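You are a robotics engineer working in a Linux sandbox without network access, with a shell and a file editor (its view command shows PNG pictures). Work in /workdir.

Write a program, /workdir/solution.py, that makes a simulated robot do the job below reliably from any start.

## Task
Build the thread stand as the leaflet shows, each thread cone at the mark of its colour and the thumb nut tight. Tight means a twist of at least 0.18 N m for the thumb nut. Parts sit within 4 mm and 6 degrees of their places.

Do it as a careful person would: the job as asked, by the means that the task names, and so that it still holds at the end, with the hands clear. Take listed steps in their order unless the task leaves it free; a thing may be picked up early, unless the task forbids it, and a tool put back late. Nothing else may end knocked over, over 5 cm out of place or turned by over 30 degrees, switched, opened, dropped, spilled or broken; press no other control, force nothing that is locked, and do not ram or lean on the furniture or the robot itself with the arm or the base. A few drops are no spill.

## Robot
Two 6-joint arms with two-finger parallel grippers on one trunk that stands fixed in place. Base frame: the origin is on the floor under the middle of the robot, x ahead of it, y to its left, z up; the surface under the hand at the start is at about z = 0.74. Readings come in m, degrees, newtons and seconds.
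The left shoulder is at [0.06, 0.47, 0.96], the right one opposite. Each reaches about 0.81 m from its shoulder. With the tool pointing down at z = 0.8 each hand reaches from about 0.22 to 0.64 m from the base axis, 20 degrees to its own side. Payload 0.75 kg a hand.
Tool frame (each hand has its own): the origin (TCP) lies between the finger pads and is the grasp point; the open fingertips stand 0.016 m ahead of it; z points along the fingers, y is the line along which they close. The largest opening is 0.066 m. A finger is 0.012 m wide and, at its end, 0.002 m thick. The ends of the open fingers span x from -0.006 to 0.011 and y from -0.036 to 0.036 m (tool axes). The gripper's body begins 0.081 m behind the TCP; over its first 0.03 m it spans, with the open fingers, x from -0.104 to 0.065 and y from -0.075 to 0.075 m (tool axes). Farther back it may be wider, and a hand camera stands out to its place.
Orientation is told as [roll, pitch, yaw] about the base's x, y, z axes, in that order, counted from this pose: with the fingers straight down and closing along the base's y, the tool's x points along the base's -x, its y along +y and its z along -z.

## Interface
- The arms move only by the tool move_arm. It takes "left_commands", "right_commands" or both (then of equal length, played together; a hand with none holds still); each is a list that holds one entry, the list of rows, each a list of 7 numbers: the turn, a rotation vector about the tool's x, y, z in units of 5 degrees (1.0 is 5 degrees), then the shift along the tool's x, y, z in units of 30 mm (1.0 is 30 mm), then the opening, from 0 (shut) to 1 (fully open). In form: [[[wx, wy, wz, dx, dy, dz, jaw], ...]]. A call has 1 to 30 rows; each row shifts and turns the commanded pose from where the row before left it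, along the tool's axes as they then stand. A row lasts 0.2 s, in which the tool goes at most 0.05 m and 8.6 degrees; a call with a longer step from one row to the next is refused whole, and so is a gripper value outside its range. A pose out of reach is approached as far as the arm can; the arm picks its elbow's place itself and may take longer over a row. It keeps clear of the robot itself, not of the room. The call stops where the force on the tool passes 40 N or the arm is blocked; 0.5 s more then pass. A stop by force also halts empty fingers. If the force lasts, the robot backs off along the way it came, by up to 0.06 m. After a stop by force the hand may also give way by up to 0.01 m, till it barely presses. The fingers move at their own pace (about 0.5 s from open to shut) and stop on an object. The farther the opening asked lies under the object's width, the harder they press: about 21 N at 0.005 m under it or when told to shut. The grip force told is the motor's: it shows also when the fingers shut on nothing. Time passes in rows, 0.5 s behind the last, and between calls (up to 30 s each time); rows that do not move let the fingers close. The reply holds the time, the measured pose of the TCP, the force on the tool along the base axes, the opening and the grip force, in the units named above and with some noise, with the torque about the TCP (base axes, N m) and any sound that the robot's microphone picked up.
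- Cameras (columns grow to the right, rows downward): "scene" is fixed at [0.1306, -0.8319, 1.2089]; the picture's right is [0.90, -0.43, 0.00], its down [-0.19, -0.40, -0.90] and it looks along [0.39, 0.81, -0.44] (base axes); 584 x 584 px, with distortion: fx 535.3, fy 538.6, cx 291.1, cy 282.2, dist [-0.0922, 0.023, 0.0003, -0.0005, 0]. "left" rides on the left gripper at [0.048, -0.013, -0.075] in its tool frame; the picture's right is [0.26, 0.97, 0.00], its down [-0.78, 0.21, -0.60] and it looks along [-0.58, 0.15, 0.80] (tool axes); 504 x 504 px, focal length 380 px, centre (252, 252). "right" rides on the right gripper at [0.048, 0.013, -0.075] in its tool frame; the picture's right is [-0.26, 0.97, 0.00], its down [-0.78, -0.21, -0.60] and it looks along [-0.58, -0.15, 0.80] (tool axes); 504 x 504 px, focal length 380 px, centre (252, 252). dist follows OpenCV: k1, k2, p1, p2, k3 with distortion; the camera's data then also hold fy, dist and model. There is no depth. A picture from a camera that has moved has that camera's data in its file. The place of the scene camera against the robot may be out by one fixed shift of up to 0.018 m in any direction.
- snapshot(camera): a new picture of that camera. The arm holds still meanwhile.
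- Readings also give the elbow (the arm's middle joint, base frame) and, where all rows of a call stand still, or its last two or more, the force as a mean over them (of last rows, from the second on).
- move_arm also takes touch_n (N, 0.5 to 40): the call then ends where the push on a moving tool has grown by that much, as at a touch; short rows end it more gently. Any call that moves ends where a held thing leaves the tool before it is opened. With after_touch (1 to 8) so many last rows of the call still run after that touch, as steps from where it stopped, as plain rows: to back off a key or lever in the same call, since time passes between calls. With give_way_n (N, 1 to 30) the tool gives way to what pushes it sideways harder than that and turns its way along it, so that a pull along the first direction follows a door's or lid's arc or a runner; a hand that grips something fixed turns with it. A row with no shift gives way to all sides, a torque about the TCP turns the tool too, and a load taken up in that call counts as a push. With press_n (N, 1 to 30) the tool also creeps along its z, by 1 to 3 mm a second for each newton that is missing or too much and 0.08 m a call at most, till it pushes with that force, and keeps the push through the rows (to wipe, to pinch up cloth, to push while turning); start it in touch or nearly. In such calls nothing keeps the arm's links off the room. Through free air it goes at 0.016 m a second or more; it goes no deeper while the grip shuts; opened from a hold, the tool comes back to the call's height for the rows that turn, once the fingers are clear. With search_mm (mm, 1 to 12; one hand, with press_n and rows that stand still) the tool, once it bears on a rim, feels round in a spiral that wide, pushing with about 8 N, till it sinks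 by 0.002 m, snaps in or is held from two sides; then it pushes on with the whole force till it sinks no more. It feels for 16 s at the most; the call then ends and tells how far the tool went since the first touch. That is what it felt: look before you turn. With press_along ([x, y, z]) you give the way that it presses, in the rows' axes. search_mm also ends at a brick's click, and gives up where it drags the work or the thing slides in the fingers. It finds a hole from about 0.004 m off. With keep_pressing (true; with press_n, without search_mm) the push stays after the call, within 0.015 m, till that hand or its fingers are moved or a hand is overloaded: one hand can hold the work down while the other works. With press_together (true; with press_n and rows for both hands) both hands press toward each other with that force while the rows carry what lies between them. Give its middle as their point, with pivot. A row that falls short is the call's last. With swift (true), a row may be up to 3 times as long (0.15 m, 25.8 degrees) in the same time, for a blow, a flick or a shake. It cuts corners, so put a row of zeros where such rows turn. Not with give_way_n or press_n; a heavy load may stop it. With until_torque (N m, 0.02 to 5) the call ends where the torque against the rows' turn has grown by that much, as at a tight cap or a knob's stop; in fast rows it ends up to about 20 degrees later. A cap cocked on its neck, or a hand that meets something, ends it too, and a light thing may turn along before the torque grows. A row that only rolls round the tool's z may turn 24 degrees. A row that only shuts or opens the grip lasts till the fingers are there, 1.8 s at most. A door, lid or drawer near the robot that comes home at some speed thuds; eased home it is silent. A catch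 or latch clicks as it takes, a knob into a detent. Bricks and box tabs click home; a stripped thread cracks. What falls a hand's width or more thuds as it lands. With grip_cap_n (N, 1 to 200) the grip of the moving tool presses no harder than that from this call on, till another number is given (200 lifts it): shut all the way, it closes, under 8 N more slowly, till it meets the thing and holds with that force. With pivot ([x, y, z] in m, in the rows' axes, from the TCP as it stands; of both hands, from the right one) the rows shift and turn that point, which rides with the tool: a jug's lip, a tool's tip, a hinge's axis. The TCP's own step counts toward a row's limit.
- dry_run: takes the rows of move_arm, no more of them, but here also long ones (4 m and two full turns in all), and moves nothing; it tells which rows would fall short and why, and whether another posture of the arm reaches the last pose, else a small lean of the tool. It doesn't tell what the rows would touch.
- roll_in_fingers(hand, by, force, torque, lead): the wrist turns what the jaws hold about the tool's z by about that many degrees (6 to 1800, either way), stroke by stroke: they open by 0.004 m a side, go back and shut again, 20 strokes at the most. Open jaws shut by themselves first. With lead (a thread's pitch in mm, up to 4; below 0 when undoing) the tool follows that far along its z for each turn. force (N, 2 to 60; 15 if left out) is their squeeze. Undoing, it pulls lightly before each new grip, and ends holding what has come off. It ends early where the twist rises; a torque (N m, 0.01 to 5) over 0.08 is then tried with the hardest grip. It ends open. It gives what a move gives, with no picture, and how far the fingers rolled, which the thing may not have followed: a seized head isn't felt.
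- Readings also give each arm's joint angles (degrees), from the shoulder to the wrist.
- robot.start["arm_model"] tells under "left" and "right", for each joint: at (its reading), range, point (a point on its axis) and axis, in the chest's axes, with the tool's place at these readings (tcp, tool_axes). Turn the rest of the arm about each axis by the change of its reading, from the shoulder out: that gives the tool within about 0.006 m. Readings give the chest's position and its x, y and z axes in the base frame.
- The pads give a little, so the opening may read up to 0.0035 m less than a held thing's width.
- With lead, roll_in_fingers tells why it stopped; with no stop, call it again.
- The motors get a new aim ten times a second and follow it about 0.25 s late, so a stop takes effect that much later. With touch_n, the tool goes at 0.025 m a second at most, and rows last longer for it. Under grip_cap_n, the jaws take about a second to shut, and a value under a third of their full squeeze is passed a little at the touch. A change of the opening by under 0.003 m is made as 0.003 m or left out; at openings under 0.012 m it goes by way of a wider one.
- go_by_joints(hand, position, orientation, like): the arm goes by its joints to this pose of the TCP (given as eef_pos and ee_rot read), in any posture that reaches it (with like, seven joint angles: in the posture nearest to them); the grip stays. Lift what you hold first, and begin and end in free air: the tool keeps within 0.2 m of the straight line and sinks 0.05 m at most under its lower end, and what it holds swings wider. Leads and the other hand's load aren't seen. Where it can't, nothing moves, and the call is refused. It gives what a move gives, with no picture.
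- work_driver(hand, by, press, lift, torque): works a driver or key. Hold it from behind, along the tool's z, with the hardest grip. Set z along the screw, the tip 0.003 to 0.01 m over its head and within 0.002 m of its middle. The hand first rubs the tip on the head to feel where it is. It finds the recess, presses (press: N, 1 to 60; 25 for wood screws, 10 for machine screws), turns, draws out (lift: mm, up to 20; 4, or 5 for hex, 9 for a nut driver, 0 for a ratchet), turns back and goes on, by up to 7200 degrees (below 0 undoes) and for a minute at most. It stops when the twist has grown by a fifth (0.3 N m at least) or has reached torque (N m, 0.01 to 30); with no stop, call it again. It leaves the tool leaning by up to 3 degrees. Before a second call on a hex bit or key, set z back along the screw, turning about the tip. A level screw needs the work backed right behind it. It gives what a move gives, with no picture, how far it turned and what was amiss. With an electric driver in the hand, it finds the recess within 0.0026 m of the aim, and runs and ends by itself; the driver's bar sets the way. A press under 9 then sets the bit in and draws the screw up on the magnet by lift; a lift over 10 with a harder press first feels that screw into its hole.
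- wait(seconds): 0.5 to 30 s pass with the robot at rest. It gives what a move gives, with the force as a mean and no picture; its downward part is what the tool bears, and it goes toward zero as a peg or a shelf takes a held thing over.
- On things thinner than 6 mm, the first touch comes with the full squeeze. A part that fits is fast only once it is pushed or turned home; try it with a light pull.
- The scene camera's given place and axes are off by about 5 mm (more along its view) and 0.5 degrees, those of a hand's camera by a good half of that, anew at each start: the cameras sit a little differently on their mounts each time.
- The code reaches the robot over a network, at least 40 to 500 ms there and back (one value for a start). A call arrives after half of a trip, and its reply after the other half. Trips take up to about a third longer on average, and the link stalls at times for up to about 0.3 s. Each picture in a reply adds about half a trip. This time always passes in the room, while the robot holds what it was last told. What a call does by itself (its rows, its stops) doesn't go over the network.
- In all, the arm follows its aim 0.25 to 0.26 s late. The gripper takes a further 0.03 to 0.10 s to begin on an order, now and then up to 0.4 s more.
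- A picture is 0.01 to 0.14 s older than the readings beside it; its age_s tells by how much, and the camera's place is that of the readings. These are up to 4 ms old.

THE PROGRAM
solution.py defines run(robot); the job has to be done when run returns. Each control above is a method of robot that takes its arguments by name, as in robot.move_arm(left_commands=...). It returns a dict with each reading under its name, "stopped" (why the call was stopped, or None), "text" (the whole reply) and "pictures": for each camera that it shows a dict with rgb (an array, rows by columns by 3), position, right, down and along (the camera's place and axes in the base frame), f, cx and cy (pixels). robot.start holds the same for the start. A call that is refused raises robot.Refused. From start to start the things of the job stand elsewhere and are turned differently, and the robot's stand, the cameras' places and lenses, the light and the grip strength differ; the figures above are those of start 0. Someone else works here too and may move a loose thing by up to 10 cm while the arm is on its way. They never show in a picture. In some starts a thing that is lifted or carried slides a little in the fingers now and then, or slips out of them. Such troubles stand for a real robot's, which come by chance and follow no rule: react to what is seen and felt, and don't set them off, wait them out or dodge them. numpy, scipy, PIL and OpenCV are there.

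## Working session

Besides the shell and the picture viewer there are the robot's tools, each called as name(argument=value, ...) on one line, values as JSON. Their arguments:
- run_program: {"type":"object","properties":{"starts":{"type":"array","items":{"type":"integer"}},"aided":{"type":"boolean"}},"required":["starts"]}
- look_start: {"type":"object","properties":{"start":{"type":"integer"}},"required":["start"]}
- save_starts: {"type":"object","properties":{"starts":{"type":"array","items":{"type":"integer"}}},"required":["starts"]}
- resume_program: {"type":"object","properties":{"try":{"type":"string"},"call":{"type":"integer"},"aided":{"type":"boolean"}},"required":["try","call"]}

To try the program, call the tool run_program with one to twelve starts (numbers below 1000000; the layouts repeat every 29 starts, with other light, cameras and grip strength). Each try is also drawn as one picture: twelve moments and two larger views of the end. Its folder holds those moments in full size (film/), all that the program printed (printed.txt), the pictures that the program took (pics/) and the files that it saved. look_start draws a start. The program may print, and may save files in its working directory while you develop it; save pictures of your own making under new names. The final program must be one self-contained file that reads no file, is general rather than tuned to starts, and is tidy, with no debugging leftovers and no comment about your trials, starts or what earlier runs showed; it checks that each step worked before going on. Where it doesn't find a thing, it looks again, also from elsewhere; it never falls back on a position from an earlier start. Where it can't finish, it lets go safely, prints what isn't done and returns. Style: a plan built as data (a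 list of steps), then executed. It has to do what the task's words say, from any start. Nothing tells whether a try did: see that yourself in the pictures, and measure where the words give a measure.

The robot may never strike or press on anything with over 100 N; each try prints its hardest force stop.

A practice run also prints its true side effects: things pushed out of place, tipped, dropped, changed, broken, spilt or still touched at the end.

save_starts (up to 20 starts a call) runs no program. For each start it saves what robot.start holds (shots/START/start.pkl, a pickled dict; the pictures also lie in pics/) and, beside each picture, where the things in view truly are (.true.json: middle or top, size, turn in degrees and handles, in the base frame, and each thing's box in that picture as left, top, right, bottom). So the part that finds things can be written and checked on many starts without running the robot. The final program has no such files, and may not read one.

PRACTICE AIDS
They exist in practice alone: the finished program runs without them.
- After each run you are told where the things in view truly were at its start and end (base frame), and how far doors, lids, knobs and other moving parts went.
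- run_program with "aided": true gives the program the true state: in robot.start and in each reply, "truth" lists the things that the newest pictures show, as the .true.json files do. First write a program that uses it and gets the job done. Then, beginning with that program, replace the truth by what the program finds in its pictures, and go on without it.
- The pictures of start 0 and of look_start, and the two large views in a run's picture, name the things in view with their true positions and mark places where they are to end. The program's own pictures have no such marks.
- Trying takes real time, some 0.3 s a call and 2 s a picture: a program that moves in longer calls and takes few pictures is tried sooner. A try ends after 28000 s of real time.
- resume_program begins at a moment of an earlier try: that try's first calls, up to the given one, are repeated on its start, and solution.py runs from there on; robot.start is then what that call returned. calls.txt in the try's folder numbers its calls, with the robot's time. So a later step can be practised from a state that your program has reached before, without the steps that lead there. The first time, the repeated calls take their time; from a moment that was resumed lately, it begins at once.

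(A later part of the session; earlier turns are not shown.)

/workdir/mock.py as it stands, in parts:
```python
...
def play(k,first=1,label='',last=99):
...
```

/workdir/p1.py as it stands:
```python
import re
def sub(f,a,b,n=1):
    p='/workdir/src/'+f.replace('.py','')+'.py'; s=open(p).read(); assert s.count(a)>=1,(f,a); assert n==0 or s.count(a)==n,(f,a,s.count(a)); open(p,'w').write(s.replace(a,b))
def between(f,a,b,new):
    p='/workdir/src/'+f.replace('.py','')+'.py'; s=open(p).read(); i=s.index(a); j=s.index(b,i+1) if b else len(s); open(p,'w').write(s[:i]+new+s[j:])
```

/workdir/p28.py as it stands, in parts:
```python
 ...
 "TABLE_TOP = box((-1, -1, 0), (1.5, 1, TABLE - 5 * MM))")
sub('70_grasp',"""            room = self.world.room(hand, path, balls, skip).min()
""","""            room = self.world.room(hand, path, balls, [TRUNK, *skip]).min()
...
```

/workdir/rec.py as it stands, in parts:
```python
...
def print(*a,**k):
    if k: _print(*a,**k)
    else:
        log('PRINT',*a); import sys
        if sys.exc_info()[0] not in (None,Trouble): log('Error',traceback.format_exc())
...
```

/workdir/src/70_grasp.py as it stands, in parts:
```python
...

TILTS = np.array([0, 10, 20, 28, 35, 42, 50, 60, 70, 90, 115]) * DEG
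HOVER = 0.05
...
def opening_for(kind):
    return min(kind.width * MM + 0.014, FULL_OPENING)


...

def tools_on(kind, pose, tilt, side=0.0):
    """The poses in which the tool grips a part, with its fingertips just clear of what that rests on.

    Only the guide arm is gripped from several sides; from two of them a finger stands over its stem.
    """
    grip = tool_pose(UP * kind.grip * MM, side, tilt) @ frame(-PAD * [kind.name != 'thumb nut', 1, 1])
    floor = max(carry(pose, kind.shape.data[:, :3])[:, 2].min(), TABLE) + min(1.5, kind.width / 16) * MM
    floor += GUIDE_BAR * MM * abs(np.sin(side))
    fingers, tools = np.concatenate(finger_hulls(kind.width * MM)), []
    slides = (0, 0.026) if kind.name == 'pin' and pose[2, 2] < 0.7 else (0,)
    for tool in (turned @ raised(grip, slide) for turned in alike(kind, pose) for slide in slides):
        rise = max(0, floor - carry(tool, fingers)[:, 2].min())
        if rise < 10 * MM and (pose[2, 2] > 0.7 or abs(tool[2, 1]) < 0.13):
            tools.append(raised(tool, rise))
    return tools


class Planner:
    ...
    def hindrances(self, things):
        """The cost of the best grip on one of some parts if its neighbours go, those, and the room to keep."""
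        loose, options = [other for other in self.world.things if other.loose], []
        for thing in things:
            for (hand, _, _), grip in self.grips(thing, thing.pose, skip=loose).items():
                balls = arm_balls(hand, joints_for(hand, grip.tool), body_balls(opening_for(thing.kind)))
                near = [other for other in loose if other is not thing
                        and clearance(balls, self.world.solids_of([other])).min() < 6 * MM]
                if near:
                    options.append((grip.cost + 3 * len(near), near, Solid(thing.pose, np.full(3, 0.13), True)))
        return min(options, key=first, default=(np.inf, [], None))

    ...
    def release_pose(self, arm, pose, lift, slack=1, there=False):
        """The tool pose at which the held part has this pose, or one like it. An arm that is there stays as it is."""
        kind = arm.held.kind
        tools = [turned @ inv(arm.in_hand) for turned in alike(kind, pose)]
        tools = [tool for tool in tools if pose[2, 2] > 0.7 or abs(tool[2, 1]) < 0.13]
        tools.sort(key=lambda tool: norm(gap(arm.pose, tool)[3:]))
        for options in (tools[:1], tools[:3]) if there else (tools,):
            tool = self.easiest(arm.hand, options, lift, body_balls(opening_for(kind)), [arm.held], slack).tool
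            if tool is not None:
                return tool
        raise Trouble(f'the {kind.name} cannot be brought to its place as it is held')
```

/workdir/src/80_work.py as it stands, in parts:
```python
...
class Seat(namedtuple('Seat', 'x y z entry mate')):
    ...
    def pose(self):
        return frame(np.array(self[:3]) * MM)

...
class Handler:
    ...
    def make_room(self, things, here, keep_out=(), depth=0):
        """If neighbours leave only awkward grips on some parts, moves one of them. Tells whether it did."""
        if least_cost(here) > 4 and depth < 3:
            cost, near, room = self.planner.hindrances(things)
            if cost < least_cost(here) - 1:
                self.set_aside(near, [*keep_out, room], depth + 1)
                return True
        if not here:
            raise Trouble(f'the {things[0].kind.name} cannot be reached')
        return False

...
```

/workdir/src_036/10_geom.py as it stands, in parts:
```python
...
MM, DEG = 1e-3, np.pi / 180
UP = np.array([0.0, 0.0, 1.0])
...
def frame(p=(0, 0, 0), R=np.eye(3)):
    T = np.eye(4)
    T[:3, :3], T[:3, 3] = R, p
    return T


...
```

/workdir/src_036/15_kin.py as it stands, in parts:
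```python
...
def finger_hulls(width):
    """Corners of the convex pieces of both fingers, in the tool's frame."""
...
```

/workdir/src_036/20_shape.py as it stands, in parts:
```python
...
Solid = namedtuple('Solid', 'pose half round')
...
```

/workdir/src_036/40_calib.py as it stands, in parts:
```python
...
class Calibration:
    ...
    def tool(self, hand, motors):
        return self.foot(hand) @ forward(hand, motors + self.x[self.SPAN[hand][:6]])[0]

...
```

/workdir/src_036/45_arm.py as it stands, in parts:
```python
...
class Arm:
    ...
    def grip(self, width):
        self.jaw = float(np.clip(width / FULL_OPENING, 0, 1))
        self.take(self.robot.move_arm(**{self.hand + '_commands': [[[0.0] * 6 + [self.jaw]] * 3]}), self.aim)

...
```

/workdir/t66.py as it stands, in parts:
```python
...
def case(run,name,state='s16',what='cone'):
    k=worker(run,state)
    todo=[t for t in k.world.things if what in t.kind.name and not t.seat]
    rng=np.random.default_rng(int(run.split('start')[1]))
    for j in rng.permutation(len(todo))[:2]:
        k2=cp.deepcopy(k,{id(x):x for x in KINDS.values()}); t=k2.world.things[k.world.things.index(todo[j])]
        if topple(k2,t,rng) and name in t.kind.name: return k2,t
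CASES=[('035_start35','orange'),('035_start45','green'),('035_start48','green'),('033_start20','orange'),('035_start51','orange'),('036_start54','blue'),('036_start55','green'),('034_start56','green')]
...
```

View /workdir/v/a.png

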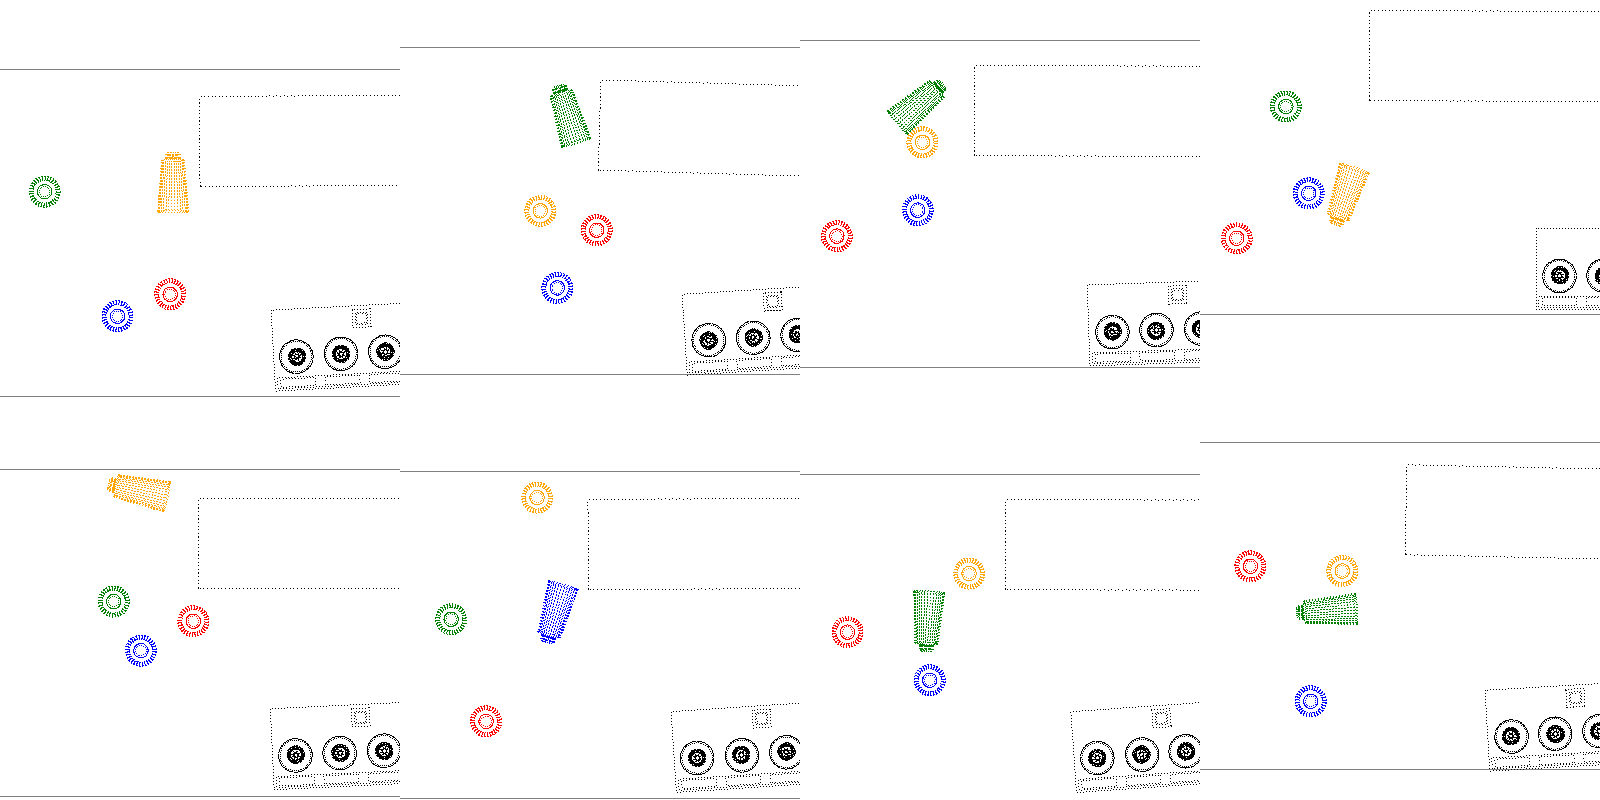

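```bash
cd /workdir && cat > p32.py <<'EOF'
from p1 import *
sub('70_grasp',"70, 90, 115]) * DEG","70, 90, 115, 270]) * DEG")
sub('70_grasp','''def tools_on(''','''def jaws_fit(kind, pose, tool):
    """Whether the jaws close level enough on a part; on a thick one that lies, they may lean."""
    return pose[2, 2] > 0.7 or abs(tool[2, 1]) < (0.55 if kind.width > 25 else 0.13)


def tools_on(''')
sub('70_grasp',"finger_hulls(kind.width * MM)), []","finger_hulls(opening_for(kind))), []")
sub('70_grasp',"if rise < 10 * MM and (pose[2, 2] > 0.7 or abs(tool[2, 1]) < 0.13):","if rise < 10 * MM and jaws_fit(kind, pose, tool):")
sub('70_grasp',"if pose[2, 2] > 0.7 or abs(tool[2, 1]) < 0.13]","if jaws_fit(kind, pose, tool)]")
sub('70_grasp','''                    options.append((grip.cost + 3 * len(near), near, Solid(thing.pose, np.full(3, 0.13), True)))
        return min(options, key=first, default=(np.inf, [], None))''','''                    room = [Solid(pose, np.array(half), True) for pose, half in (
                        (thing.pose, (0.13, 0.13, 0.13)), (grip.tool @ frame(-0.14 * UP), (0.09, 0.09, 0.14)))]
                    options.append((grip.cost + 3 * len(near), near, room))
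        return min(options, key=first, default=(np.inf, [], []))''')
sub('80_work',"[*keep_out, room]","[*keep_out, *room]")
EOF
python p32.py && cat > t67.py <<'EOF'
from t66 import *
for r,n in [CASES[int(i)] for i in sys.argv[1:]]:
    k,t=case(r,n); name=t.kind.name; i=W.index('cone %d'%(k.world.marks.index(n)+1))
    with contextlib.redirect_stdout(io.StringIO()) as o: ok=play(k,i,r+' '+n,i+1)
    print(o.getvalue().strip(),'\n   ',' '.join(e+',' for e in EV)[:500],flush=True)
EOF
(OMP_NUM_THREADS=1 python t67.py 0 1 2 3 > o1.txt 2>&1 & OMP_NUM_THREADS=1 python t67.py 4 5 6 7 > o2.txt 2>&1; wait); cat o1.txt o2.txt
```

```text
035_start35 orange OK 28s picks 3 steep ['orange cone l 90 [503. 294.]', 'orange cone l 42 [366. 534.]'] [] 
    pick orange cone l 90 [503. 294.], put [366. 534.], pick orange cone l 42 [366. 534.], put [486. 384.], pick orange cone l 0 [486. 384.],
035_start45 green OK 32s picks 3 steep ['green cone l 115 [619. 286.]', 'green cone l 42 [372. 508.]'] [] 
    pick green cone l 115 [619. 286.], put [372. 508.], pick green cone l 42 [372. 508.], put [462. -92.], pick green cone r 0 [462. -92.],
035_start48 green FAILED cone 4 0s picks 0 steep [] ['PRINT cone 4: the green cone cannot be reached'] 
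    PRINT cone 4: the green cone cannot be reached, PRINT cone 4: the green cone cannot be reached, PRINT cone 4: the green cone cannot be reached,
033_start20 orange OK 11s picks 3 steep ['orange cone l 70 [597. 322.]'] [] 
    pick blue cone l 0 [544. 402.], put [442. 132.], pick orange cone l 70 [597. 322.], put [562. 282.], pick orange cone l 28 [562. 282.],
035_start51 orange FAILED cone 2 0s picks 0 steep [] ['PRINT cone 2: the orange cone cannot be reached'] 
    PRINT cone 2: the orange cone cannot be reached, PRINT cone 2: the orange cone cannot be reached, PRINT cone 2: the orange cone cannot be reached,
036_start54 blue OK 9s picks 2 steep ['blue cone l 70 [568. 308.]'] [] 
    pick blue cone l 70 [568. 308.], put [332. 290.], pick blue cone l 0 [332. 290.],
036_start55 green OK 12s picks 3 steep ['green cone l 70 [558. 367.]'] [] 
    pick blue cone l 0 [400. 367.], put [328. 504.], pick green cone l 70 [558. 367.], put [418.  -6.], pick green cone r 10 [418.  -6.],
034_start56 green OK 12s picks 2 steep ['green cone l 42 [520. 312.]'] [] 
    pick green cone l 42 [520. 312.], put [500. -40.], pick green cone r 20 [500. -40.],
```

```bash
cd /workdir && L=($(cat lay.txt)) && (OMP_NUM_THREADS=1 nohup python mock.py -n1 ${L[@]:0:15} > o1.txt 2>&1 &) ; L=($(cat lay.txt)); (OMP_NUM_THREADS=1 nohup python mock.py -n1 ${L[@]:15} > o2.txt 2>&1 &); cat chaos.py full_chaos.py full.py rec.py; cat ev.sh
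```

```text
_go=World.go; DROPS={}; CR=[None]
def go(s,arm,pose):
    n=arm.held and arm.held.kind.name.replace(arm.held.kind.paint+' cone','cone')
    if n in DROPS and arm.pose[2,3]<.93 and norm(gap(arm.pose,pose)[:2])>.06:
        DROPS[n]-=1
        if DROPS[n]<0:
            del DROPS[n]; path=s.route(arm,arm.eased(pose)); arm.follow(path[:1+int(CR[0].uniform(0,.55)*len(path))])
            log('PRINT INJECTED drop of',n,arm.part[:3,3]/MM); arm.grip(arm.width+.014); arm.grip(0); raise Trouble('dropped')
    return _go(s,arm,pose)
World.go=go
_run=run
def run(robot):
    r=CR[0]=np.random.default_rng(int(abs(robot.start['left_eef_pos'][0]*1e4+robot.start['right_eef_pos'][1]*1e6)))
    for names in (['pin','plate','holder'],['holder','cone','lower mast','upper mast','thumb nut']):
        n=str(r.choice(names)); DROPS[n]=int(r.integers(4)) if n in ('pin','plate','holder','cone') else 0
    _run(robot)
CAP=4000
def run(robot):
    k,done=begin(robot)
    try:
        for i,step in list(enumerate(PLAN))[done or 0:STOP]:
            log('STEP',i,step.words); TAG[0]=STEP[0]=step.words
            if not carry_out(k,step): log('FAILED',step.words); save_state('failed',i); break
            save_state('s%d'%(i+1),i+1)
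        else: log('ALL DONE', 'grip %.1f'%GRIP[0])
    except Exception: log(traceback.format_exc()); save_state('failed',i)
    dump()
GRIP=[0]
def t_grip(s,r,p,w):
    if p is not True and w==0: GRIP[0]=s.reply[s.hand+'_grasp_force']
trace(Arm,'grip',t_grip)
def t_cap(s,r,p):
    if p is True and time.time()-T0>CAP: raise RuntimeError('dev time cap')
trace(Arm,'look',t_cap)
STOP=99; CAP=3200
TRIES=5
_go=World.go; DROPS={}; CR=[None]
def go(s,arm,pose):
    n=arm.held and arm.held.kind.name.replace(arm.held.kind.paint+' cone','cone')
    if n in DROPS and arm.pose[2,3]<.93 and norm(gap(arm.pose,pose)[:2])>.06:
        DROPS[n]-=1
        if DROPS[n]<0:
            del DROPS[n]; path=s.route(arm,arm.eased(pose)); arm.follow(path[:1+int(CR[0].uniform(0,.55)*len(path))])
            log('PRINT INJECTED drop of',n,arm.part[:3,3]/MM); arm.grip(arm.width+.014); arm.grip(0); raise Trouble('dropped')
    return _go(s,arm,pose)
World.go=go
_run=run
def run(robot):
    r=CR[0]=np.random.default_rng(int(abs(robot.start['left_eef_pos'][0]*1e4+robot.start['right_eef_pos'][1]*1e6)))
    for names in (['pin','plate','holder'],['holder','cone','lower mast','upper mast','thumb nut']):
        n=str(r.choice(names)); DROPS[n]=int(r.integers(4)) if n in ('pin','plate','holder','cone') else 0
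    _run(robot)
CAP=4000
def run(robot):
    k,done=begin(robot)
    try:
        for i,step in list(enumerate(PLAN))[done or 0:STOP]:
            log('STEP',i,step.words); TAG[0]=STEP[0]=step.words
            if not carry_out(k,step): log('FAILED',step.words); save_state('failed',i); break
            save_state('s%d'%(i+1),i+1)
        else: log('ALL DONE', 'grip %.1f'%GRIP[0])
    except Exception: log(traceback.format_exc()); save_state('failed',i)
    dump()
GRIP=[0]
def t_grip(s,r,p,w):
    if p is not True and w==0: GRIP[0]=s.reply[s.hand+'_grasp_force']
trace(Arm,'grip',t_grip)
def t_cap(s,r,p):
    if p is True and time.time()-T0>CAP: raise RuntimeError('dev time cap')
trace(Arm,'look',t_cap)
STOP=99; CAP=3200
TRIES=5

import pickle,time,traceback,base64,zlib
np.set_printoptions(precision=1,suppress=True,linewidth=200)
import resource; VF=open('views.pkl','wb'); VIEWS=[]; TAG=['']; LOGF=open('dev.txt','w'); NC=[0]; T0=time.time()
def log(*a): print('[%d]'%NC[0],*a,file=LOGF,flush=True)
U6=np.array([MM]*3+[DEG]*3)
_look=Arm.look
def _rec(self):
    v=_look(self); w=WK[0].world
    pickle.dump(dict(tag=TAG[0],hand=self.hand,f=v.focal,pose=v.pose,doubt=v.doubt,width=self.width,mount=self.calibration.mount(self.hand),tool=self.pose,motors=self.motors,
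      held=self.held and self.held.kind.name,in_hand=self.in_hand,things=things_of(w),call=NC[0],table=w.table),VF); VF.flush(); v.n=len(VIEWS); VIEWS.append(0); return v
Arm.look=_rec
WK=[None]
def things_of(w): return [(t.kind.name,t.pose,w.things.index(t.host) if t.host else -1,t.held,t.seat and tuple(t.seat),t.lost,t.fitted) for t in w.things]
def dump(**k): pickle.dump(dict(cal=WK[0].calibration.__dict__,**k),open('end.pkl','wb'))
class Counting:
    def __init__(s,r): s.r=r; s.start=r.start; s.Refused=r.Refused; s.last=r.start
    def __getattr__(s,n):
        def f(**k):
            NC[0]+=1; o=getattr(s.r,n)(**k)
            if 'left_eef_pos' in o: s.last=o
            if o.get('truth'): check_truth(o['truth'])
            if o.get('stopped'): log('STOPPED',n,o['stopped'],*[a.calibration.tool(h,joints_for(h,read_pose(o,h)))[:3,3]/MM for h,a in WK[0].arms.items() if h+'_commands' in k])
            if 'out of reach' in o.get('text',''): log('CLIPPED',[l for l in o['text'].split('\n') if 'reach' in l])
            for l in o.get('text','').split('\n'):
                if 'sound' in l.lower() or 'heard' in l.lower(): log('SOUND',l[:200])
            return o
        return f
def save_state(name,extra=None):
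    k=WK[0]; w=k.world
    S=dict(cal=k.calibration.__dict__,things=things_of(w),table=w.table,known=w.known,marks=w.marks,call=NC[0],extra=extra,
      arms={h:(a.aim,a.bias,a.jaw,w.things.index(a.held) if a.held else -1,a.in_hand,a.motors,a.width) for h,a in k.arms.items()})
    pickle.dump(S,open('state_%s.pkl'%name,'wb')); log('state',name,'t=%.0f real=%.0f cpu=%.0f mb=%.0f'%(k.robot.last['t'],time.time()-T0,time.process_time(),resource.getrusage(resource.RUSAGE_SELF).ru_maxrss/1e3))
def load_state(k,S):
    w=k.world; k.calibration.__dict__.update(S['cal']); w.table,w.known=S['table'],S['known']; NC[0]=S['call']
    w.things[:]=[Thing(KINDS[r[0]],r[1],None,r[4] and Seat(*r[4]) if len(r)>4 else None,r[3],len(r)>4 and r[5],r[6] if len(r)>6 else bool(r[4])) for r in S['things']]; w.marks=S.get('marks',COLOURS)
    for t,r in zip(w.things,S['things']):
        t.host=w.things[r[2]] if r[2]>=0 else None
        if len(r)==4 and t.host is w.things[0]: t.seat=seat_for(t.kind.name,int(np.argmin([abs(b[1]*MM-carry(inv(w.things[0].pose),t.place)[1]) for b in BOSSES])))
    for h,a in k.arms.items():
        a.aim,a.bias,a.jaw,i,a.in_hand,a.motors,a.width=S['arms'][h]; a.held=w.things[i] if i>=0 else None
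    return S['extra']
def trace(cls,name,f):
    old=getattr(cls,name)
    def new(self,*a,**k):
        pre=f(self,None,True,*a,**k)
        try: r=old(self,*a,**k)
        except Trouble as e: log('  trouble in',name,':',e); raise
        f(self,r,(pre,),*a,**k); return r
    setattr(cls,name,new)
FITS=[]
_fi=Fit.__init__
def _fit(self,*a,**k): _fi(self,*a,**k); FITS[:]=[self]
Fit.__init__=_fit
def t_fit(s,r,p,view,thing,*a):
    if p is True: return thing.pose
    log('  fit',thing.kind.name,'v%d'%view.n,r,'sup %.2f n %d'%(FITS[0].support,FITS[0].count),gap(p[0],FITS[0].pose)/U6)
def t_loose(s,r,p,*a):
    if p is not True: FITS[:]=[r]
trace(Watch,'fit_loose',t_loose)
def t_held(s,r,p,view,arm):
    if p is True: return arm.in_hand
    P=carry(inv(p[0]),PAD); d=(carry(FITS[0].pose,P)-PAD)/MM; a=gap(p[0],FITS[0].pose)[3:]/DEG
    log('  held v%d'%view.n,r,'sup %.2f n %d'%(FITS[0].support,FITS[0].count),d,a,'SLID '+arm.held.kind.name if r and (norm(d)>4 or norm(a)>4) else '')
def t_pick(s,r,p,thing,way,tool):
    if p is True: TAG[0]='pick '+thing.kind.name; log('pick',thing.kind.name,way[0],'tilt %d side %d'%(round(way[1]/DEG),way[2]/DEG),thing.place/MM,'q',joints_for(way[0],tool)/DEG)
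    else: log('  width %.1f'%(r.width/MM),'in hand',r.in_hand[:3,3]/MM)
def t_settle(s,r,p,goal,*a,**k):
    if p is True: return NC[0]
    log('  settle',NC[0]-p[0],'calls miss %.1f'%(r/MM),gap(s.pose,goal)/U6)
def t_line(s,r,p,goal,*a,**k):
    if p is not True: log('  line short',gap(s.pose,goal)/U6,'F',np.array(s.reply[s.hand+'_force']))
def t_alone(s,r,p,view,thing,*a):
    if p is True: return thing.pose
    log('  alone',thing.kind.name,'v%d'%view.n,r,'sup %.2f n %d'%(FITS[0].support,FITS[0].count),gap(p[0],FITS[0].pose)/U6)
def t_wig(s,r,p,arm,pose):
    if p is True: return s.height_over(arm,pose)
    log('  wiggle %.1f -> %.1f'%(p[0]/MM,s.height_over(arm,pose)/MM))
def t_ins(s,r,p,arm,*a):
    if p is not True: log('  inserted at %.1f'%(s.height_over(arm,r)/MM))
def t_entry(s,r,p,arm,seat,pose,end):
    if p is not True and not r: log('  NO ENTRY',arm.held.kind.name,gap(pose,arm.part)/U6)
trace(Fitter,'try_entry',t_entry)
def t_push(s,r,p,poses,force):
    if p is not True and np.ndim(force)==0: log('  sink short',gap(s.part,poses[-1])/U6)
trace(Arm,'push',t_push)
def t_like(s,r,p,views,thing,area):
    if p is not True and r[0]<.72 and r[0]>.4: log('  likeliest',thing.kind.name,'%.2f'%r[0],r[1][:3,3]/MM)
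trace(Watch,'likeliest',t_like)
def t_roll(s,r,p,a,**k):
    if p is not True and a>0: log('  roll %d'%(a/DEG),r and round(r,2))
def t_put(s,r,p,arm,pose):
    if p is True: log('  put down at',pose[:3,3]/MM)
def t_search(s,r,p,thing):
    if p is True: TAG[0]='search '+thing.kind.name; log('search',thing.kind.name,thing.place/MM)
    else: log('  found at',thing.place/MM,thing.pose[:3,2])
for c,n,f in ((Watch,'fit',t_fit),(Watch,'fit_held',t_held),(Watch,'fit_alone',t_alone),(Watch,'search',t_search),(Handler,'pick',t_pick),(Handler,'put_down',t_put),(Arm,'settle',t_settle),(Arm,'line',t_line),(Arm,'roll',t_roll),(Fitter,'wiggle',t_wig),(Fitter,'insert',t_ins)): trace(c,n,f)
_print=print
def print(*a,**k):
    if k: _print(*a,**k)
    else:
        log('PRINT',*a); import sys
        if sys.exc_info()[0] not in (None,Trouble): log('Error',traceback.format_exc())
def begin(robot):
    k=WK[0]=Worker(Counting(robot))
    SS=[pickle.loads(zlib.decompress(base64.b64decode(x))) for x in STATE]
    return k,(load_state(k,min(SS,key=lambda S:sum(norm(S['arms'][h][5]-a.motors) for h,a in k.arms.items()))) if SS else None)
def t_both(s,r,p,aims):
    if p is not True: log('  both',*[np.r_[a.pose[:3,3]/MM,a.width/MM,a.reply[h+'_force']] for h,a in s.arms.items()])
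trace(Hauler,'move_both',t_both)
def t_follow(s,r,p,path,*a,**k):
    if p is True: return s.q
    if len(path)==1 and DEEP: log('     step asked',(path[0]-p[0])/DEG*10,'got',(s.q-p[0])/DEG*10,'bias',s.bias/DEG*10)
DEEP=False
trace(Arm,'follow',t_follow)

def t_clear(s,r,p,*a):
    if p is True: return NC[0]
    if NC[0]>p[0]: save_state('cleared')
trace(Hauler,'clear_way',t_clear)

NAMES={'thread stand base':'base','spool pin':'pin','spool plate':'plate','cone holder':'holder','thread guide':'guide arm','pin block':'rack'}
SAID={}; STEP=['']
def check_truth(truth):
    k=WK[0]; w=k.world
    if not w.known: return
    for t in truth:
        n=NAMES.get(t['name'],t['name'].replace('thread ',''))
        if n=='leaflet' or not w.all(n): continue
        c=np.array(t['centre']); D=KINDS[n].shape.data[:,:3]; mid=(D.min(0)+D.max(0))/2
        if n=='pin': mid=UP*.05
        if 'cone' in n or n=='base': mid=UP*D[:,2].max()/2
        if n=='base' and 'slide' in STEP[0]: continue
        P={x:x.pose for x in w.all(n)}
        for a in k.arms.values():
            if a.held in P: P[a.held]=a.calibration.tool(a.hand,joints_for(a.hand,read_pose(k.robot.last,a.hand)))@a.in_hand
        x=min(P,key=lambda x:norm(carry(P[x],mid)-c)); d=c-carry(P[x],mid)
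        if n=='rack': d[2]=0
        if (norm(d)>(.012 if x.held else .013) or (t['tilt']>8 and not x.held)) and norm(SAID.get(x,np.zeros(3))-d)>.008:
            SAID[x]=d; log('TRUTH',n,'held' if x.held else '',c/MM,'off',d/MM,'tilt',t['tilt'],'yaw',t['yaw'])
#!/bin/bash
# ev.sh run : the notable events of each start
for d in $(ls -dv runs/$1*); do echo "== $d $(grep ' state ' $d/dev.txt | tail -1)"; awk '/ STEP /{st=$0; sub(/^\[[0-9]+\] STEP [0-9]+ /,"",st)} /PRINT|SLID|NO ENTRY|TRUTH|STOPPED|CLIPPED|SOUND|FAILED|DONE|Error|search|found at/{ if ($0 !~ /torque grew|trouble in|TRUTH base/) print $0}' $d/dev.txt | sed 's/  */ /g; s/\[ /[/g; s/move_arm stopped in //; s/; the commanded.*//' | cut -c1-${2:-130} | head -${3:-14}; done
```

```bash
cd /workdir && cat src/65_watch.py src/87_fit.py
```

```text
class Watch:
    """Finds the things with the hand cameras, and keeps the world up to date."""

    SURVEY = [(0.33, 0.14, 0), (0.25, 0.26, 0), (0.33, 0.42, 0), (0.52, 0.38, 0.08),
              (0.64, 0.46, 0.03), (0.68, 0.3, 0.03), (0.5, 0.24, 0)]

    def __init__(self, world, arms, calibration):
        self.world, self.arms, self.calibration = world, arms, calibration
        self.rng, self.views = np.random.default_rng(0), []

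    def look_at(self, arm, target, distance, steep=68 * DEG, skip=()):
        """A list of one picture of a point, or an empty one if the arm has no sight of it."""
        pose = next(self.world.viewpoints(arm, target, distance, self.rng, steep, skip), None)
        return [] if pose is None else self.look_from(arm, pose)

    def look_from(self, arm, pose):
        self.use(arm)
        self.world.go(arm, pose)
        return [arm.look()]

    def use(self, arm):
        """Makes room for an arm."""
        for other in self.arms.values():
            if other is not arm:
                self.world.go_home(other)

    def nearer(self, point):
        """The arm to look at a point with: an empty one, on that side if possible."""
        return min(self.arms.values(), key=lambda arm: (bool(arm.held), -point[1] * SIDE[arm.hand]))

    def calibrate(self, arm, pictures):
        """Pictures the base from the poses that tell most about the arm's errors."""
        calibration, world, hand, good = self.calibration, self.world, arm.hand, 0
        self.use(arm)
        for _ in range(pictures + 8):
            if calibration.sightings:
                base = world.one('base').pose
                poses = [pose for y in (-0.06, 0, 0.06) for pose in islice(world.viewpoints(
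                    arm, carry(base, [-0.02, y, 0.02]), 0.26, self.rng, self.rng.uniform(35, 85) * DEG,
                    world.all('base')), 15)]
            else:
                middle = np.array([0.47, 0.07, TABLE]) + self.rng.uniform(-0.03, 0.03, 3)
                poses = list(islice(world.viewpoints(arm, middle, 0.28, self.rng), 1))
            if not poses:
                continue
            world.go(arm, max(poses, key=lambda pose: np.linalg.slogdet(
                calibration.doubt(hand, joints_for(hand, pose)) + 4 * calibration.SCATTER)[1]))
            view = arm.look()
            calibration.add_fingers(view)
            calibration.place(view).screens = world.screens(world.all('base'))
            fit = fit_base(view, base, 55) if calibration.sightings else None
            if fit is None or fit.support < 0.75:
                fit = search_base(view)
            if fit and fit.support > 0.75 and fit.count > 150:
                calibration.add(hand, view.motors, fit)
                if not world.all('base'):
                    world.things.append(Thing(KINDS['base'], fit.pose))
                world.shift(world.one('base'), calibration.base())
                self.views.append(view)
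                good += 1
            if good == pictures:
                return
        raise Trouble(f'the {hand} camera does not find the base')

    def survey(self):
        """Finds the table's edges and everything on it."""
        world, fresh = self.world, []
        for hand, arm in self.arms.items():
            for x, y, z in self.SURVEY:
                fresh += self.look_at(arm, np.array([x, y * SIDE[hand] + 0.03, TABLE + z]), 0.33)
        views = [self.calibration.place(view) for view in self.views] + fresh
        world.table = table_outline(fresh)
        for _ in range(10):
            for kind in KINDS.values():
                while not kind.racked and len(world.all(kind.name)) < kind.count and self.enter(views, kind):
                    pass
            missing = [kind for kind in KINDS.values() if len(world.all(kind.name)) < kind.count]
            if not missing:
                world.known, world.marks, self.views = True, self.read_marks(views), []
                return
            for kind in (missing[0], missing[-1]):
                views += self.look_where_unseen(views, world.table, kind)
        raise Trouble('not found: ' + ', '.join(kind.name for kind in missing))

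    def look_where_unseen(self, views, area, kind):
        """One more picture: the one that adds most to what the pictures so far show of an area."""
        world, rng, screens = self.world, self.rng, self.world.screens()
        grid = cells(*(np.arange(a + 0.008, b, 0.02) for a, b in zip(*area)), TABLE + kind.level * MM)
        grid = grid[clearance(np.c_[grid, np.zeros(len(grid))], world.solids_of(world.things)) > 0.005]
        need = 0.1 ** sum(Camera(view.pose, view.blind, screens).covers(grid) for view in views) * np.ones(len(grid))
        options = []
        empty = [arm for arm in self.arms.values() if not arm.held]
        for target, arm in product(rng.choice(grid, 5, p=need / need.sum()), empty):
            mount = camera_mount(arm.hand)
            blind = finger_mask(mount, FULL_OPENING)
            options += [(Camera(pose @ mount, blind, screens).covers(grid) @ need, arm, pose)
                        for pose in islice(world.viewpoints(arm, target, 0.26, rng, rng.uniform(55, 90) * DEG), 3)]
        return self.look_from(*max(options, key=first)[1:]) if options else []

    def enter(self, views, kind):
        """Adds one more thing of a kind to the world, if the pictures show one."""
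        world = self.world
        things = [Thing(kind, np.eye(4))]
        if kind.name == 'rack':
            things += [Thing(KINDS[name], hole, things[0]) for name, hole in rack_holes()]
        world.things += things
        if not self.spot(views, things[0], world.table):
            del world.things[-len(things):]
        return things[0] in world.things

    def guesses(self, views, thing, area):
        """Poses at which a thing may stand as it should."""
        kind = thing.kind
        if kind.name == 'leaflet':
            return hunches(views, kind, (area[0] + [0.2, 0.3], area[1] - [0.1, 0.3]), 4,
                           yaws=np.arange(-16, 17) * DEG, solids=[box((0, -0.21, -1), (0.012, 0.21, 1))])
        if kind.name == 'base':
            return hunches(views, kind, area, 4, yaws=yaw_of(thing.pose) + np.arange(-30, 31, 2) * DEG)
        if kind.name == 'rack':
            return self.rack_guesses(views, thing, area)
        if kind.name == 'guide arm':
            poses = hunches(views, kind, (area[0] - 0.06, area[1] + 0.06), 5)
            return poses + [pose @ ABOUT_THE_BAR for pose in poses]
        if kind.racked:
            tops = hunches(views, kind, area, 3, yaws=[0]) if kind.turns else []
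            return in_steps(kind, self.world.holes_for(kind) + tops)
        return hunches(views, kind, area, 5 + 3 * kind.count)

    def rack_guesses(self, views, rack, area):
        """The rack is found by the black top of a mast in it, and turned about that until its edges fit."""
        shape, masts = self.world.shape_of(rack), [t for t in self.world.group(rack) if t.kind.paint == 'black']
        tops = [(top, inv(mast.pose) @ rack.pose) for mast in masts[::-1]
                for top in hunches(views, mast.kind, area, 4, frame(UP * RACK_FLOOR * MM), [0])]
        for yaws, (top, seat) in product(np.split(np.arange(-60, 300, 3) * DEG, [40]), tops):
            poses = [top @ frame(R=rot_z(yaw)) @ seat for yaw in yaws]
            for view in best_views(views, shape, poses[len(poses) // 2])[:2]:
                yield max((view.sweep(shape, pose, 24, 2) for pose in poses), key=itemgetter(1))[0]

    def mishaps(self, views, kind, area):
        """Poses at which a part may have come to rest after a fall."""
        if kind.racked:
            return [*in_steps(kind, self.world.holes_for(kind)), *fallen_rods(views, kind)]
        rests = [raised(rest, height) for rest in kind.rests for height in (0, 0.016)]
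        return [pose for rest in rests for pose in hunches(
            views, kind, area, 3, rest, np.arange(24) * 15 * DEG if rest[2, 2] < 0.5 else None)]

    def possible(self, views, thing, pose, fallen=False):
        """Whether a thing may rest at a pose. If it fell there, it may have knocked loose parts aside."""
        world, kind, shape = self.world, thing.kind, self.world.shape_of(thing)
        if kind.paint in COLOURS:
            votes = colour_votes(views, carry(pose, np.outer([0.03, 0.045, 0.06, 0.075], UP)))
            if votes[COLOURS.index(kind.paint)] < 0.15 * votes.max():
                return False
        others = [other for other in world.things if other not in [world.host_at(kind, pose), *world.group(thing)]]
        firm = world.solids_of(other for other in others if not (fallen and other.loose))
        core = carry_balls(pose, np.array([[*solid.pose[:3, 3], solid.half.min() / 2] for solid in shape.solids]))
        sunk = carry_balls(raised(pose, -0.012), shape.balls(MM))
        return (clearance(np.r_[core, [[*pose[:3, 3], 0]]], firm).min() > 0
                and clearance(sunk, [TABLE_TOP, *world.solids_of(others)]).min() < 0
                and core[:, 2].min() > TABLE and world.on_table(core).any())

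    def likeliest(self, views, thing, area):
        """The pose, apart from all other things, at which the pictures best show one like this; and how well."""
        kind, shape, best = thing.kind, self.world.shape_of(thing), (0.0, None)
        for view in views:
            view.screens = self.world.screens(self.world.group(thing))

        def best_of(guesses, best):
            for guess in (guess for guess in guesses if self.possible(views, thing, guess)):
                support, pose = confirm(views, shape, guess)
                if 0.35 < support < 0.8:
                    support, pose = max((support, pose), confirm(views, shape, pose, 20 * MM), key=first)
                best = max(best, (support * self.possible(views, thing, pose), pose), key=first)
                if best[0] > (0.88 if kind.name == 'guide arm' else 0.76):
                    break
            return best

        best = best_of(self.guesses(views, thing, area), best)
        if best[0] < FOUND and kind.name in ('pin', 'holder', 'plate', 'thumb nut'):
            best = best_of(sketches(views, kind, area, 6), best)
        if best[0] > FOUND and kind.name == 'guide arm':      # its bar alone fits either way round
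            best = max(best, confirm(views, shape, best[1] @ ABOUT_THE_BAR),
                       key=lambda twin: evidence(views, shape, twin[1]))
        if best[0] < SURE and thing.lost and kind.width:
            rest = [unexplained(view, area) for view in views[-5:]]
            for guess in self.mishaps(rest, kind, area):
                support, pose = fit_fallen(rest, kind, guess)
                best = max(best, ((support - 0.05) * self.possible(views, thing, pose, True), pose), key=first)
        return best

    def spot(self, views, thing, area):
        """Moves a thing to where the pictures show it. A doubtful sighting gets a closer look."""
        support, pose = self.likeliest(views, thing, area)
        if FOUND - 0.07 < support < SURE:
            middle = carry(pose, thing.kind.shape.data[:, :3].mean(0))
            views += self.look_at(self.nearer(middle), middle, 0.24, skip=self.world.group(thing))
            support, pose = self.likeliest(views, thing, area)
        if support > FOUND:
            self.world.shift(thing, pose)
            thing.host = self.world.host_at(thing.kind, pose)
        return support > FOUND

    def read_marks(self, views):
        """The colour of the mark at each boss."""
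        base = self.world.one('base')
        for view in views:
            view.screens = self.world.screens([base])
        patches = [cells(np.array([-58, -55, -52]), y + np.array([-22, -15, 15, 22]), 12) * MM for _, y in BOSSES]
        votes = np.array([colour_votes(views, carry(base.pose, patch)) for patch in patches])
        order = max(permutations(range(4)), key=lambda order: votes[range(4), order].sum())
        return [COLOURS[i] for i in order]

    def fit(self, view, thing, off=8 * MM):
        """Fits a thing on the table, with all that sits in it, near its last place. None if it is out of sight."""
        world = self.world
        view.screens, view.lenience = world.screens(world.group(thing)), 0.45
        shape, guess = world.shape_of(thing), levelled(thing.pose) if thing.upright else thing.pose
        fit = locate(view, shape, guess, off)
        if fit.support > FOUND and fit.count > 14:
            world.shift(thing, fit.pose)
            return True
        return False if view.outline(shape, guess)[4].sum() > 26 else None

    def fit_loose(self, view, shape, guess, cov, poses, shifts):
        """Fits a part near a guess, or else near that one of many poses and shifts which suits much better."""
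        fit = Fit(view, shape, guess, cov, reaches=(7, 5, 3, 2, 1.5))
        scores = [view.scan(shape, pose, shifts) * (1 - 0.15 * norm(gap(guess, pose)[3:]) ** 0.5 - 3 * norm(shifts, axis=1))
                  for pose in poses]
        i, j = np.unravel_index(np.argmax(scores), np.shape(scores))
        other = Fit(view, shape, nudged(poses[i], np.r_[shifts[j], 0, 0, 0]), cov, reaches=(4, 3, 2, 1.5))
        return other if other.support > fit.support + 0.07 else fit

    def fit_alone(self, view, thing, cov, rise=0.0):
        """Fits a part that sits on its mate, up to `rise` higher than thought."""
        view.screens, view.lenience = self.world.screens([thing]), 0.6
        shifts = np.arange(0, rise + MM, MM)[:, None] * UP
        fit = self.fit_loose(view, thing.kind.shape, thing.pose, cov, [thing.pose], shifts)
        if fit.support > FOUND and fit.count > 8:
            thing.pose = fit.pose
        return thing.pose is fit.pose

    def fit_held(self, view, arm):
        """Measures how a part sits between the fingers, where it may have slid or swung."""
        def swung(most, step):
            return [frame(PAD, rot_y(a * DEG)) @ frame(-PAD) @ arm.in_hand for a in range(-most, most + 1, step)]

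        own = copy(view)
        own.pose, own.doubt = self.calibration.mount(arm.hand), self.calibration.SCATTER
        own.screens, own.lenience = [], 0.7
        shift = lever(arm.in_hand[:3, 3] - PAD)
        cov = shift @ np.diag(np.r_[np.array([1.5, 0.3, 2]) * MM, np.array([0.7, 3, 1]) * DEG] ** 2) @ shift.T
        kind, axis = arm.held.kind, arm.in_hand[:3, 2]
        shifts = np.array(list(product(range(-42 if kind.top > 0.09 else -26, 27), range(-6, 7)))) @ [axis, np.cross(axis, [0, 1, 0])] * MM
        fit = self.fit_loose(own, kind.shape, arm.in_hand, cov, swung(26, 2), shifts)
        if fit.support < FOUND + 0.05:
            spins = [frame(R=rot_z(spin)) for spin in np.arange(-44, 45, 4) * DEG] if kind.turns == 4 else []
            poses = swung(90, 3) + [pose @ spin for pose in swung(4, 4) for spin in spins]
            wide = self.fit_loose(own, kind.shape, arm.in_hand, cov, poses, shifts)
            fit = wide if wide.support > fit.support + 0.1 else fit
        if fit.support > FOUND:
            arm.in_hand = fit.pose
        arm.held.pose = arm.part
        return fit.support > FOUND

    def search(self, thing):
        """Looks for a thing that is not at its last place: first around it, then farther off."""
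        world, last = self.world, np.r_[thing.place[:2], TABLE]
        world.shift(thing, levelled(thing.pose))
        skip, world.known = world.group(thing), False
        try:
            for span, pictures in ((0.13, 4), (0.3, 6), (1.0, 12)):
                area = np.maximum(last[:2] - span, world.table[0]), np.minimum(last[:2] + span, world.table[1])
                views = self.look_at(self.nearer(last), last, 0.28, skip=skip)
                for _ in range(pictures):
                    if self.spot(views, thing, area):
                        thing.lost = False
                        return
                    views += self.look_where_unseen(views, area, thing.kind)
        finally:
            world.known = True
        raise Trouble(f'the {thing.kind.name} is not to be found')


class Fitter(Hauler):
    """Fits parts to the stand."""

    HOPS = [(0, 0), (0, 0), (1.5, 0), (-1.5, 0), (0, 1.5), (0, -1.5), (2, 2), (-2, -2), (2, -2), (-2, 2)]
    PUSH, TIGHT, NUT_CAUGHT = 7.0, 0.18, 7 * MM

    def measure(self, arm):
        """Measures the held part and the stand in one picture."""
        view = arm.look()
        self.watch.fit_held(view, arm)
        if self.watch.fit(view, self.base, 4 * MM) is False and not self.watch.fit(view, self.base, 20 * MM):
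            self.base.lost = True
            raise Trouble('the base is not at its place')

    def end_pose(self, arm, seat, there=True):
        """The pose that the held part is to end in."""
        pose = self.base.pose @ seat.pose
        if seat.mate:
            mate = self.world.one(seat.mate)
            lean = carry(mate.pose, UP * (seat.entry - mate.seat.z) * MM)
            pose = frame([*lean[:2], pose[2, 3]], rot_z(yaw_of(mate.pose)))
        return self.planner.release_pose(arm, pose, seat.depth + 0.01, there=there) @ arm.in_hand

    def waiting_pose(self, arm, seat):
        """The tool's pose over a seat. A pin waits to one side, where its tip shows against the plain base."""
        tool = raised(self.end_pose(arm, seat, there=False), seat.depth + 0.015) @ inv(arm.in_hand)
        if arm.held.kind.name == 'pin':
            eye, tip = (tool @ camera_mount(arm.hand))[:3, 3], (tool @ arm.in_hand)[:3, 3]
            behind = eye + (tip - eye) * (eye[2] - TABLE - 0.012) / (eye[2] - tip[2])
            plain = carry(self.base.pose, np.array([[seat.x + 5, seat.y + y, 12] for y in (-32, 32)]) * MM)
            for shift in sorted(plain - behind, key=norm):
                q = reachable(arm.hand, frame(shift) @ tool)
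                if q is not None and self.world.room(arm.hand, [q], arm.balls())[0] > 2 * MM:
                    return frame(shift) @ tool
        return tool

    def height_over(self, arm, pose):
        return arm.part[2, 3] - pose[2, 3]

    def wiggle(self, arm, pose):
        """Pushes the held part down while its foot circles and it twists a little."""
        here = raised(pose, self.height_over(arm, pose) - MM)
        twist = (3 if arm.held.kind.turns else 10) * DEG
        poses = [nudged(here, np.r_[r * np.cos(a), r * np.sin(a), 0, 0, 0, r / (1.5 * MM) * twist * np.sin(1.5 * a)])
                 for a, r in zip(np.arange(16) * np.pi / 3, np.r_[0, 0, [1.5 * MM] * 12, 0, 0])]
        arm.push(poses, self.PUSH * np.r_[0.4, 0.7, [1] * 13, 0.5])

    def sink(self, arm, pose, start, end):
        """Lowers the held part from one height over its end pose to another, unless it is blocked."""
        entered = max(start - 0.009, end)
        for height in np.linspace(entered, end, int(np.ceil((entered - end) / 0.016)) + 1):
            arm.line(raised(pose, height - 2.5 * MM) @ inv(arm.in_hand), 3 * MM, free=False)
            for _ in range(2):
                if self.height_over(arm, pose) > height + 3 * MM:
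                    self.wiggle(arm, pose)
            if self.height_over(arm, pose) > height + 3 * MM:
                break

    def try_entry(self, arm, seat, pose, end):
        """Lowers the held part onto its mate; tells whether it is then seen to be nearly down."""
        arm.settle(raised(pose, seat.depth + 4 * MM) @ inv(arm.in_hand), arm.in_hand[:3, 3], tries=7)
        self.sink(arm, pose, seat.depth + 4 * MM, end)
        for again in (True, False):
            felt = self.height_over(arm, pose)
            self.watch.fit_held(arm.look(), arm)
            height = self.height_over(arm, pose)
            if norm(gap(pose, arm.part)[:2]) > 7 * MM or arm.part[2, 2] < np.cos(9 * DEG):
                return False
            if height < end + 4 * MM:
                return True
            if again and felt + 2 * MM < height < seat.depth - 3 * MM:
                self.sink(arm, pose, height, end)
            else:
                return False

    def insert(self, arm, seat, end=0.0):
        """Brings the held part into or onto its mate, down to `end` above its seat."""
        clear = seat.depth + 0.015
        for hop in self.HOPS[:None if arm.held.kind.racked else 4]:
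            self.world.go(arm, self.waiting_pose(arm, seat))
            self.measure(arm)
            pose = nudged(self.end_pose(arm, seat), np.r_[np.array(hop) * MM, 0, 0, 0, 0])
            if norm(gap(pose, arm.part)[:2]) > 5 * MM:
                arm.line(raised(pose, clear - 3 * MM) @ inv(arm.in_hand), 8 * MM)
            arm.held.seat = seat
            try:
                if self.try_entry(arm, seat, pose, end):
                    return pose
            except Trouble:
                if not arm.empty:
                    arm.line(raised(arm.pose, max(0, clear - self.height_over(arm, pose))), 4 * MM, free=False)
                raise
            arm.line(raised(arm.pose, clear - self.height_over(arm, pose)), 4 * MM, free=False)
        kind = arm.held.kind
        if not kind.racked:
            self.set_down(arm)
        raise Trouble(f'the {kind.name} does not go in')

    def mount(self, name, boss=0):
        if name == 'cone':
            name = self.world.marks[boss] + ' cone'
        seat, things = seat_for(name, boss), self.world.all(name)
        things = [thing for thing in things if thing.seat == seat] or [thing for thing in things if not thing.seat]
        if things[0].fitted:
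            return
        arm = self.fetch(things, seat)
        thing, pose = arm.held, self.insert(arm, seat)
        arm.push([pose] * 9, self.PUSH * np.array([0.2, 0.4, 0.6, 0.8, 1, 1, 0.6, 0.3, 0]))
        self.let_go(arm, lift_at(thing.kind, seat))
        self.check_seat(thing, [arm.look()])
        if not thing.fitted:
            raise Trouble(f'the {name} does not sit at its place')

    def start_nut(self, nut, seat):
        """Sets the nut on the end of its stud, and keeps the hand there."""
        arm = self.fetch([nut], seat)
        pose = self.insert(arm, seat, self.NUT_CAUGHT)
        self.wiggle(arm, pose)
        nut.pose, nut.held, nut.host, arm.held = raised(pose, self.height_over(arm, pose)), False, self.base, None
        return arm

    @staticmethod
    def tool_on_nut(nut, azimuth):
        return tool_pose(carry(nut.pose, UP * (nut.kind.grip * MM + PAD[2] + MM)), azimuth, 0)

    def return_to_nut(self, nut):
        arm = self.arms['right']
        tool = self.tool_on_nut(nut, bearing(arm.hand, nut.place))
        self.ready(arm)
        self.world.go(arm, raised(tool, 0.025))
        arm.settle(raised(tool, 0.02), PAD * UP, 2 * MM, 3 * MM, 1.5 * DEG)
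        arm.line(raised(tool, 3 * MM), 4 * MM)
        return arm

    @staticmethod
    def leave_nut(arm, nut):
        arm.grip(opening_for(nut.kind))
        arm.line(raised(arm.pose, 0.025), 5 * MM, free=False)
        arm.grip(FULL_OPENING)

    def regrip_nut(self, arm, nut):
        """Opens, swings the wrist back, measures the nut and grips it again."""
        arm.grip(opening_for(nut.kind))
        arm.roll(-150 * DEG - arm.aim[5])
        if not self.watch.fit_alone(arm.look(), nut, spread(1.5, 2, 0.5, 0.1)):
            nut.lost, nut.host = True, None
            raise Trouble('the thumb nut is not on its stud')
        tool = self.tool_on_nut(nut, yaw_of(arm.pose))
        arm.settle(tool, PAD * UP, 1.0 * MM, 1.0 * MM, 1.2 * DEG, 5)
        if norm(gap(arm.pose, tool)[:3]) > 4 * MM:
            raise Trouble('the fingers do not come to rest around the thumb nut')
        arm.in_hand = inv(arm.pose) @ nut.pose
        arm.grip(0)
        if not arm.grips(nut.kind):
            raise Trouble('the fingers missed the thumb nut')

    @staticmethod
    def on_nut(arm, nut):
        return arm.grips(nut.kind) and norm(gap(arm.part, nut.pose)[:2]) < 7 * MM

    def tighten(self, arm, nut, running):
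        """Turns on in small steps until the twist is ample or the fingers roll off; gives each step's twist."""
        twists = []
        arm.follow([arm.q], free=False)
        while len(twists) < 12 and np.sum(np.array(twists) > 1.6 * self.TIGHT) < 2 and self.on_nut(arm, nut):
            twists.append((arm.roll(7 * DEG) or 0) - running)
        arm.roll(arm.motors[5] - arm.aim[5])
        return twists

    def screw_on(self, name):
        """Runs the nut down stroke by stroke, and tightens it. A twist counts once it was felt twice."""
        seat, nut = seat_for(name), self.world.one(name)
        arm = self.return_to_nut(nut) if nut.host else self.start_nut(nut, seat)
        running, twists = [], [0.0, 0.0]
        try:
            for _ in range(24):
                self.regrip_nut(arm, nut)
                height = nut.place[2] - (self.base.pose @ seat.pose)[2, 3]
                if height > self.NUT_CAUGHT - 1.5 * MM:
                    arm.push([arm.part] * 2, [2, 4])
                torque = arm.roll(230 * DEG, until_torque=0.2)
                nut.pose = raised(nut.pose, -0.6 * MM)
                if torque is not None and height > 2 * MM:
                    running.append(torque)
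                if height < (4.5 * MM if torque is None else 0.5 * MM):
                    twists = sorted(twists + self.tighten(arm, nut, np.median(running or [0.12])))
                    if twists[-2] > 1.2 * self.TIGHT:
                        break
                if not self.on_nut(arm, nut):
                    self.leave_nut(arm, nut)
                    arm = self.return_to_nut(nut)
        finally:
            self.leave_nut(arm, nut)
        self.check_seat(nut, [arm.look()])
        if twists[-2] < self.TIGHT or not nut.fitted:
            raise Trouble('the thumb nut is not tight')
        print(f'The thumb nut took a twist of about {twists[-2]:.2f} N m.')
```

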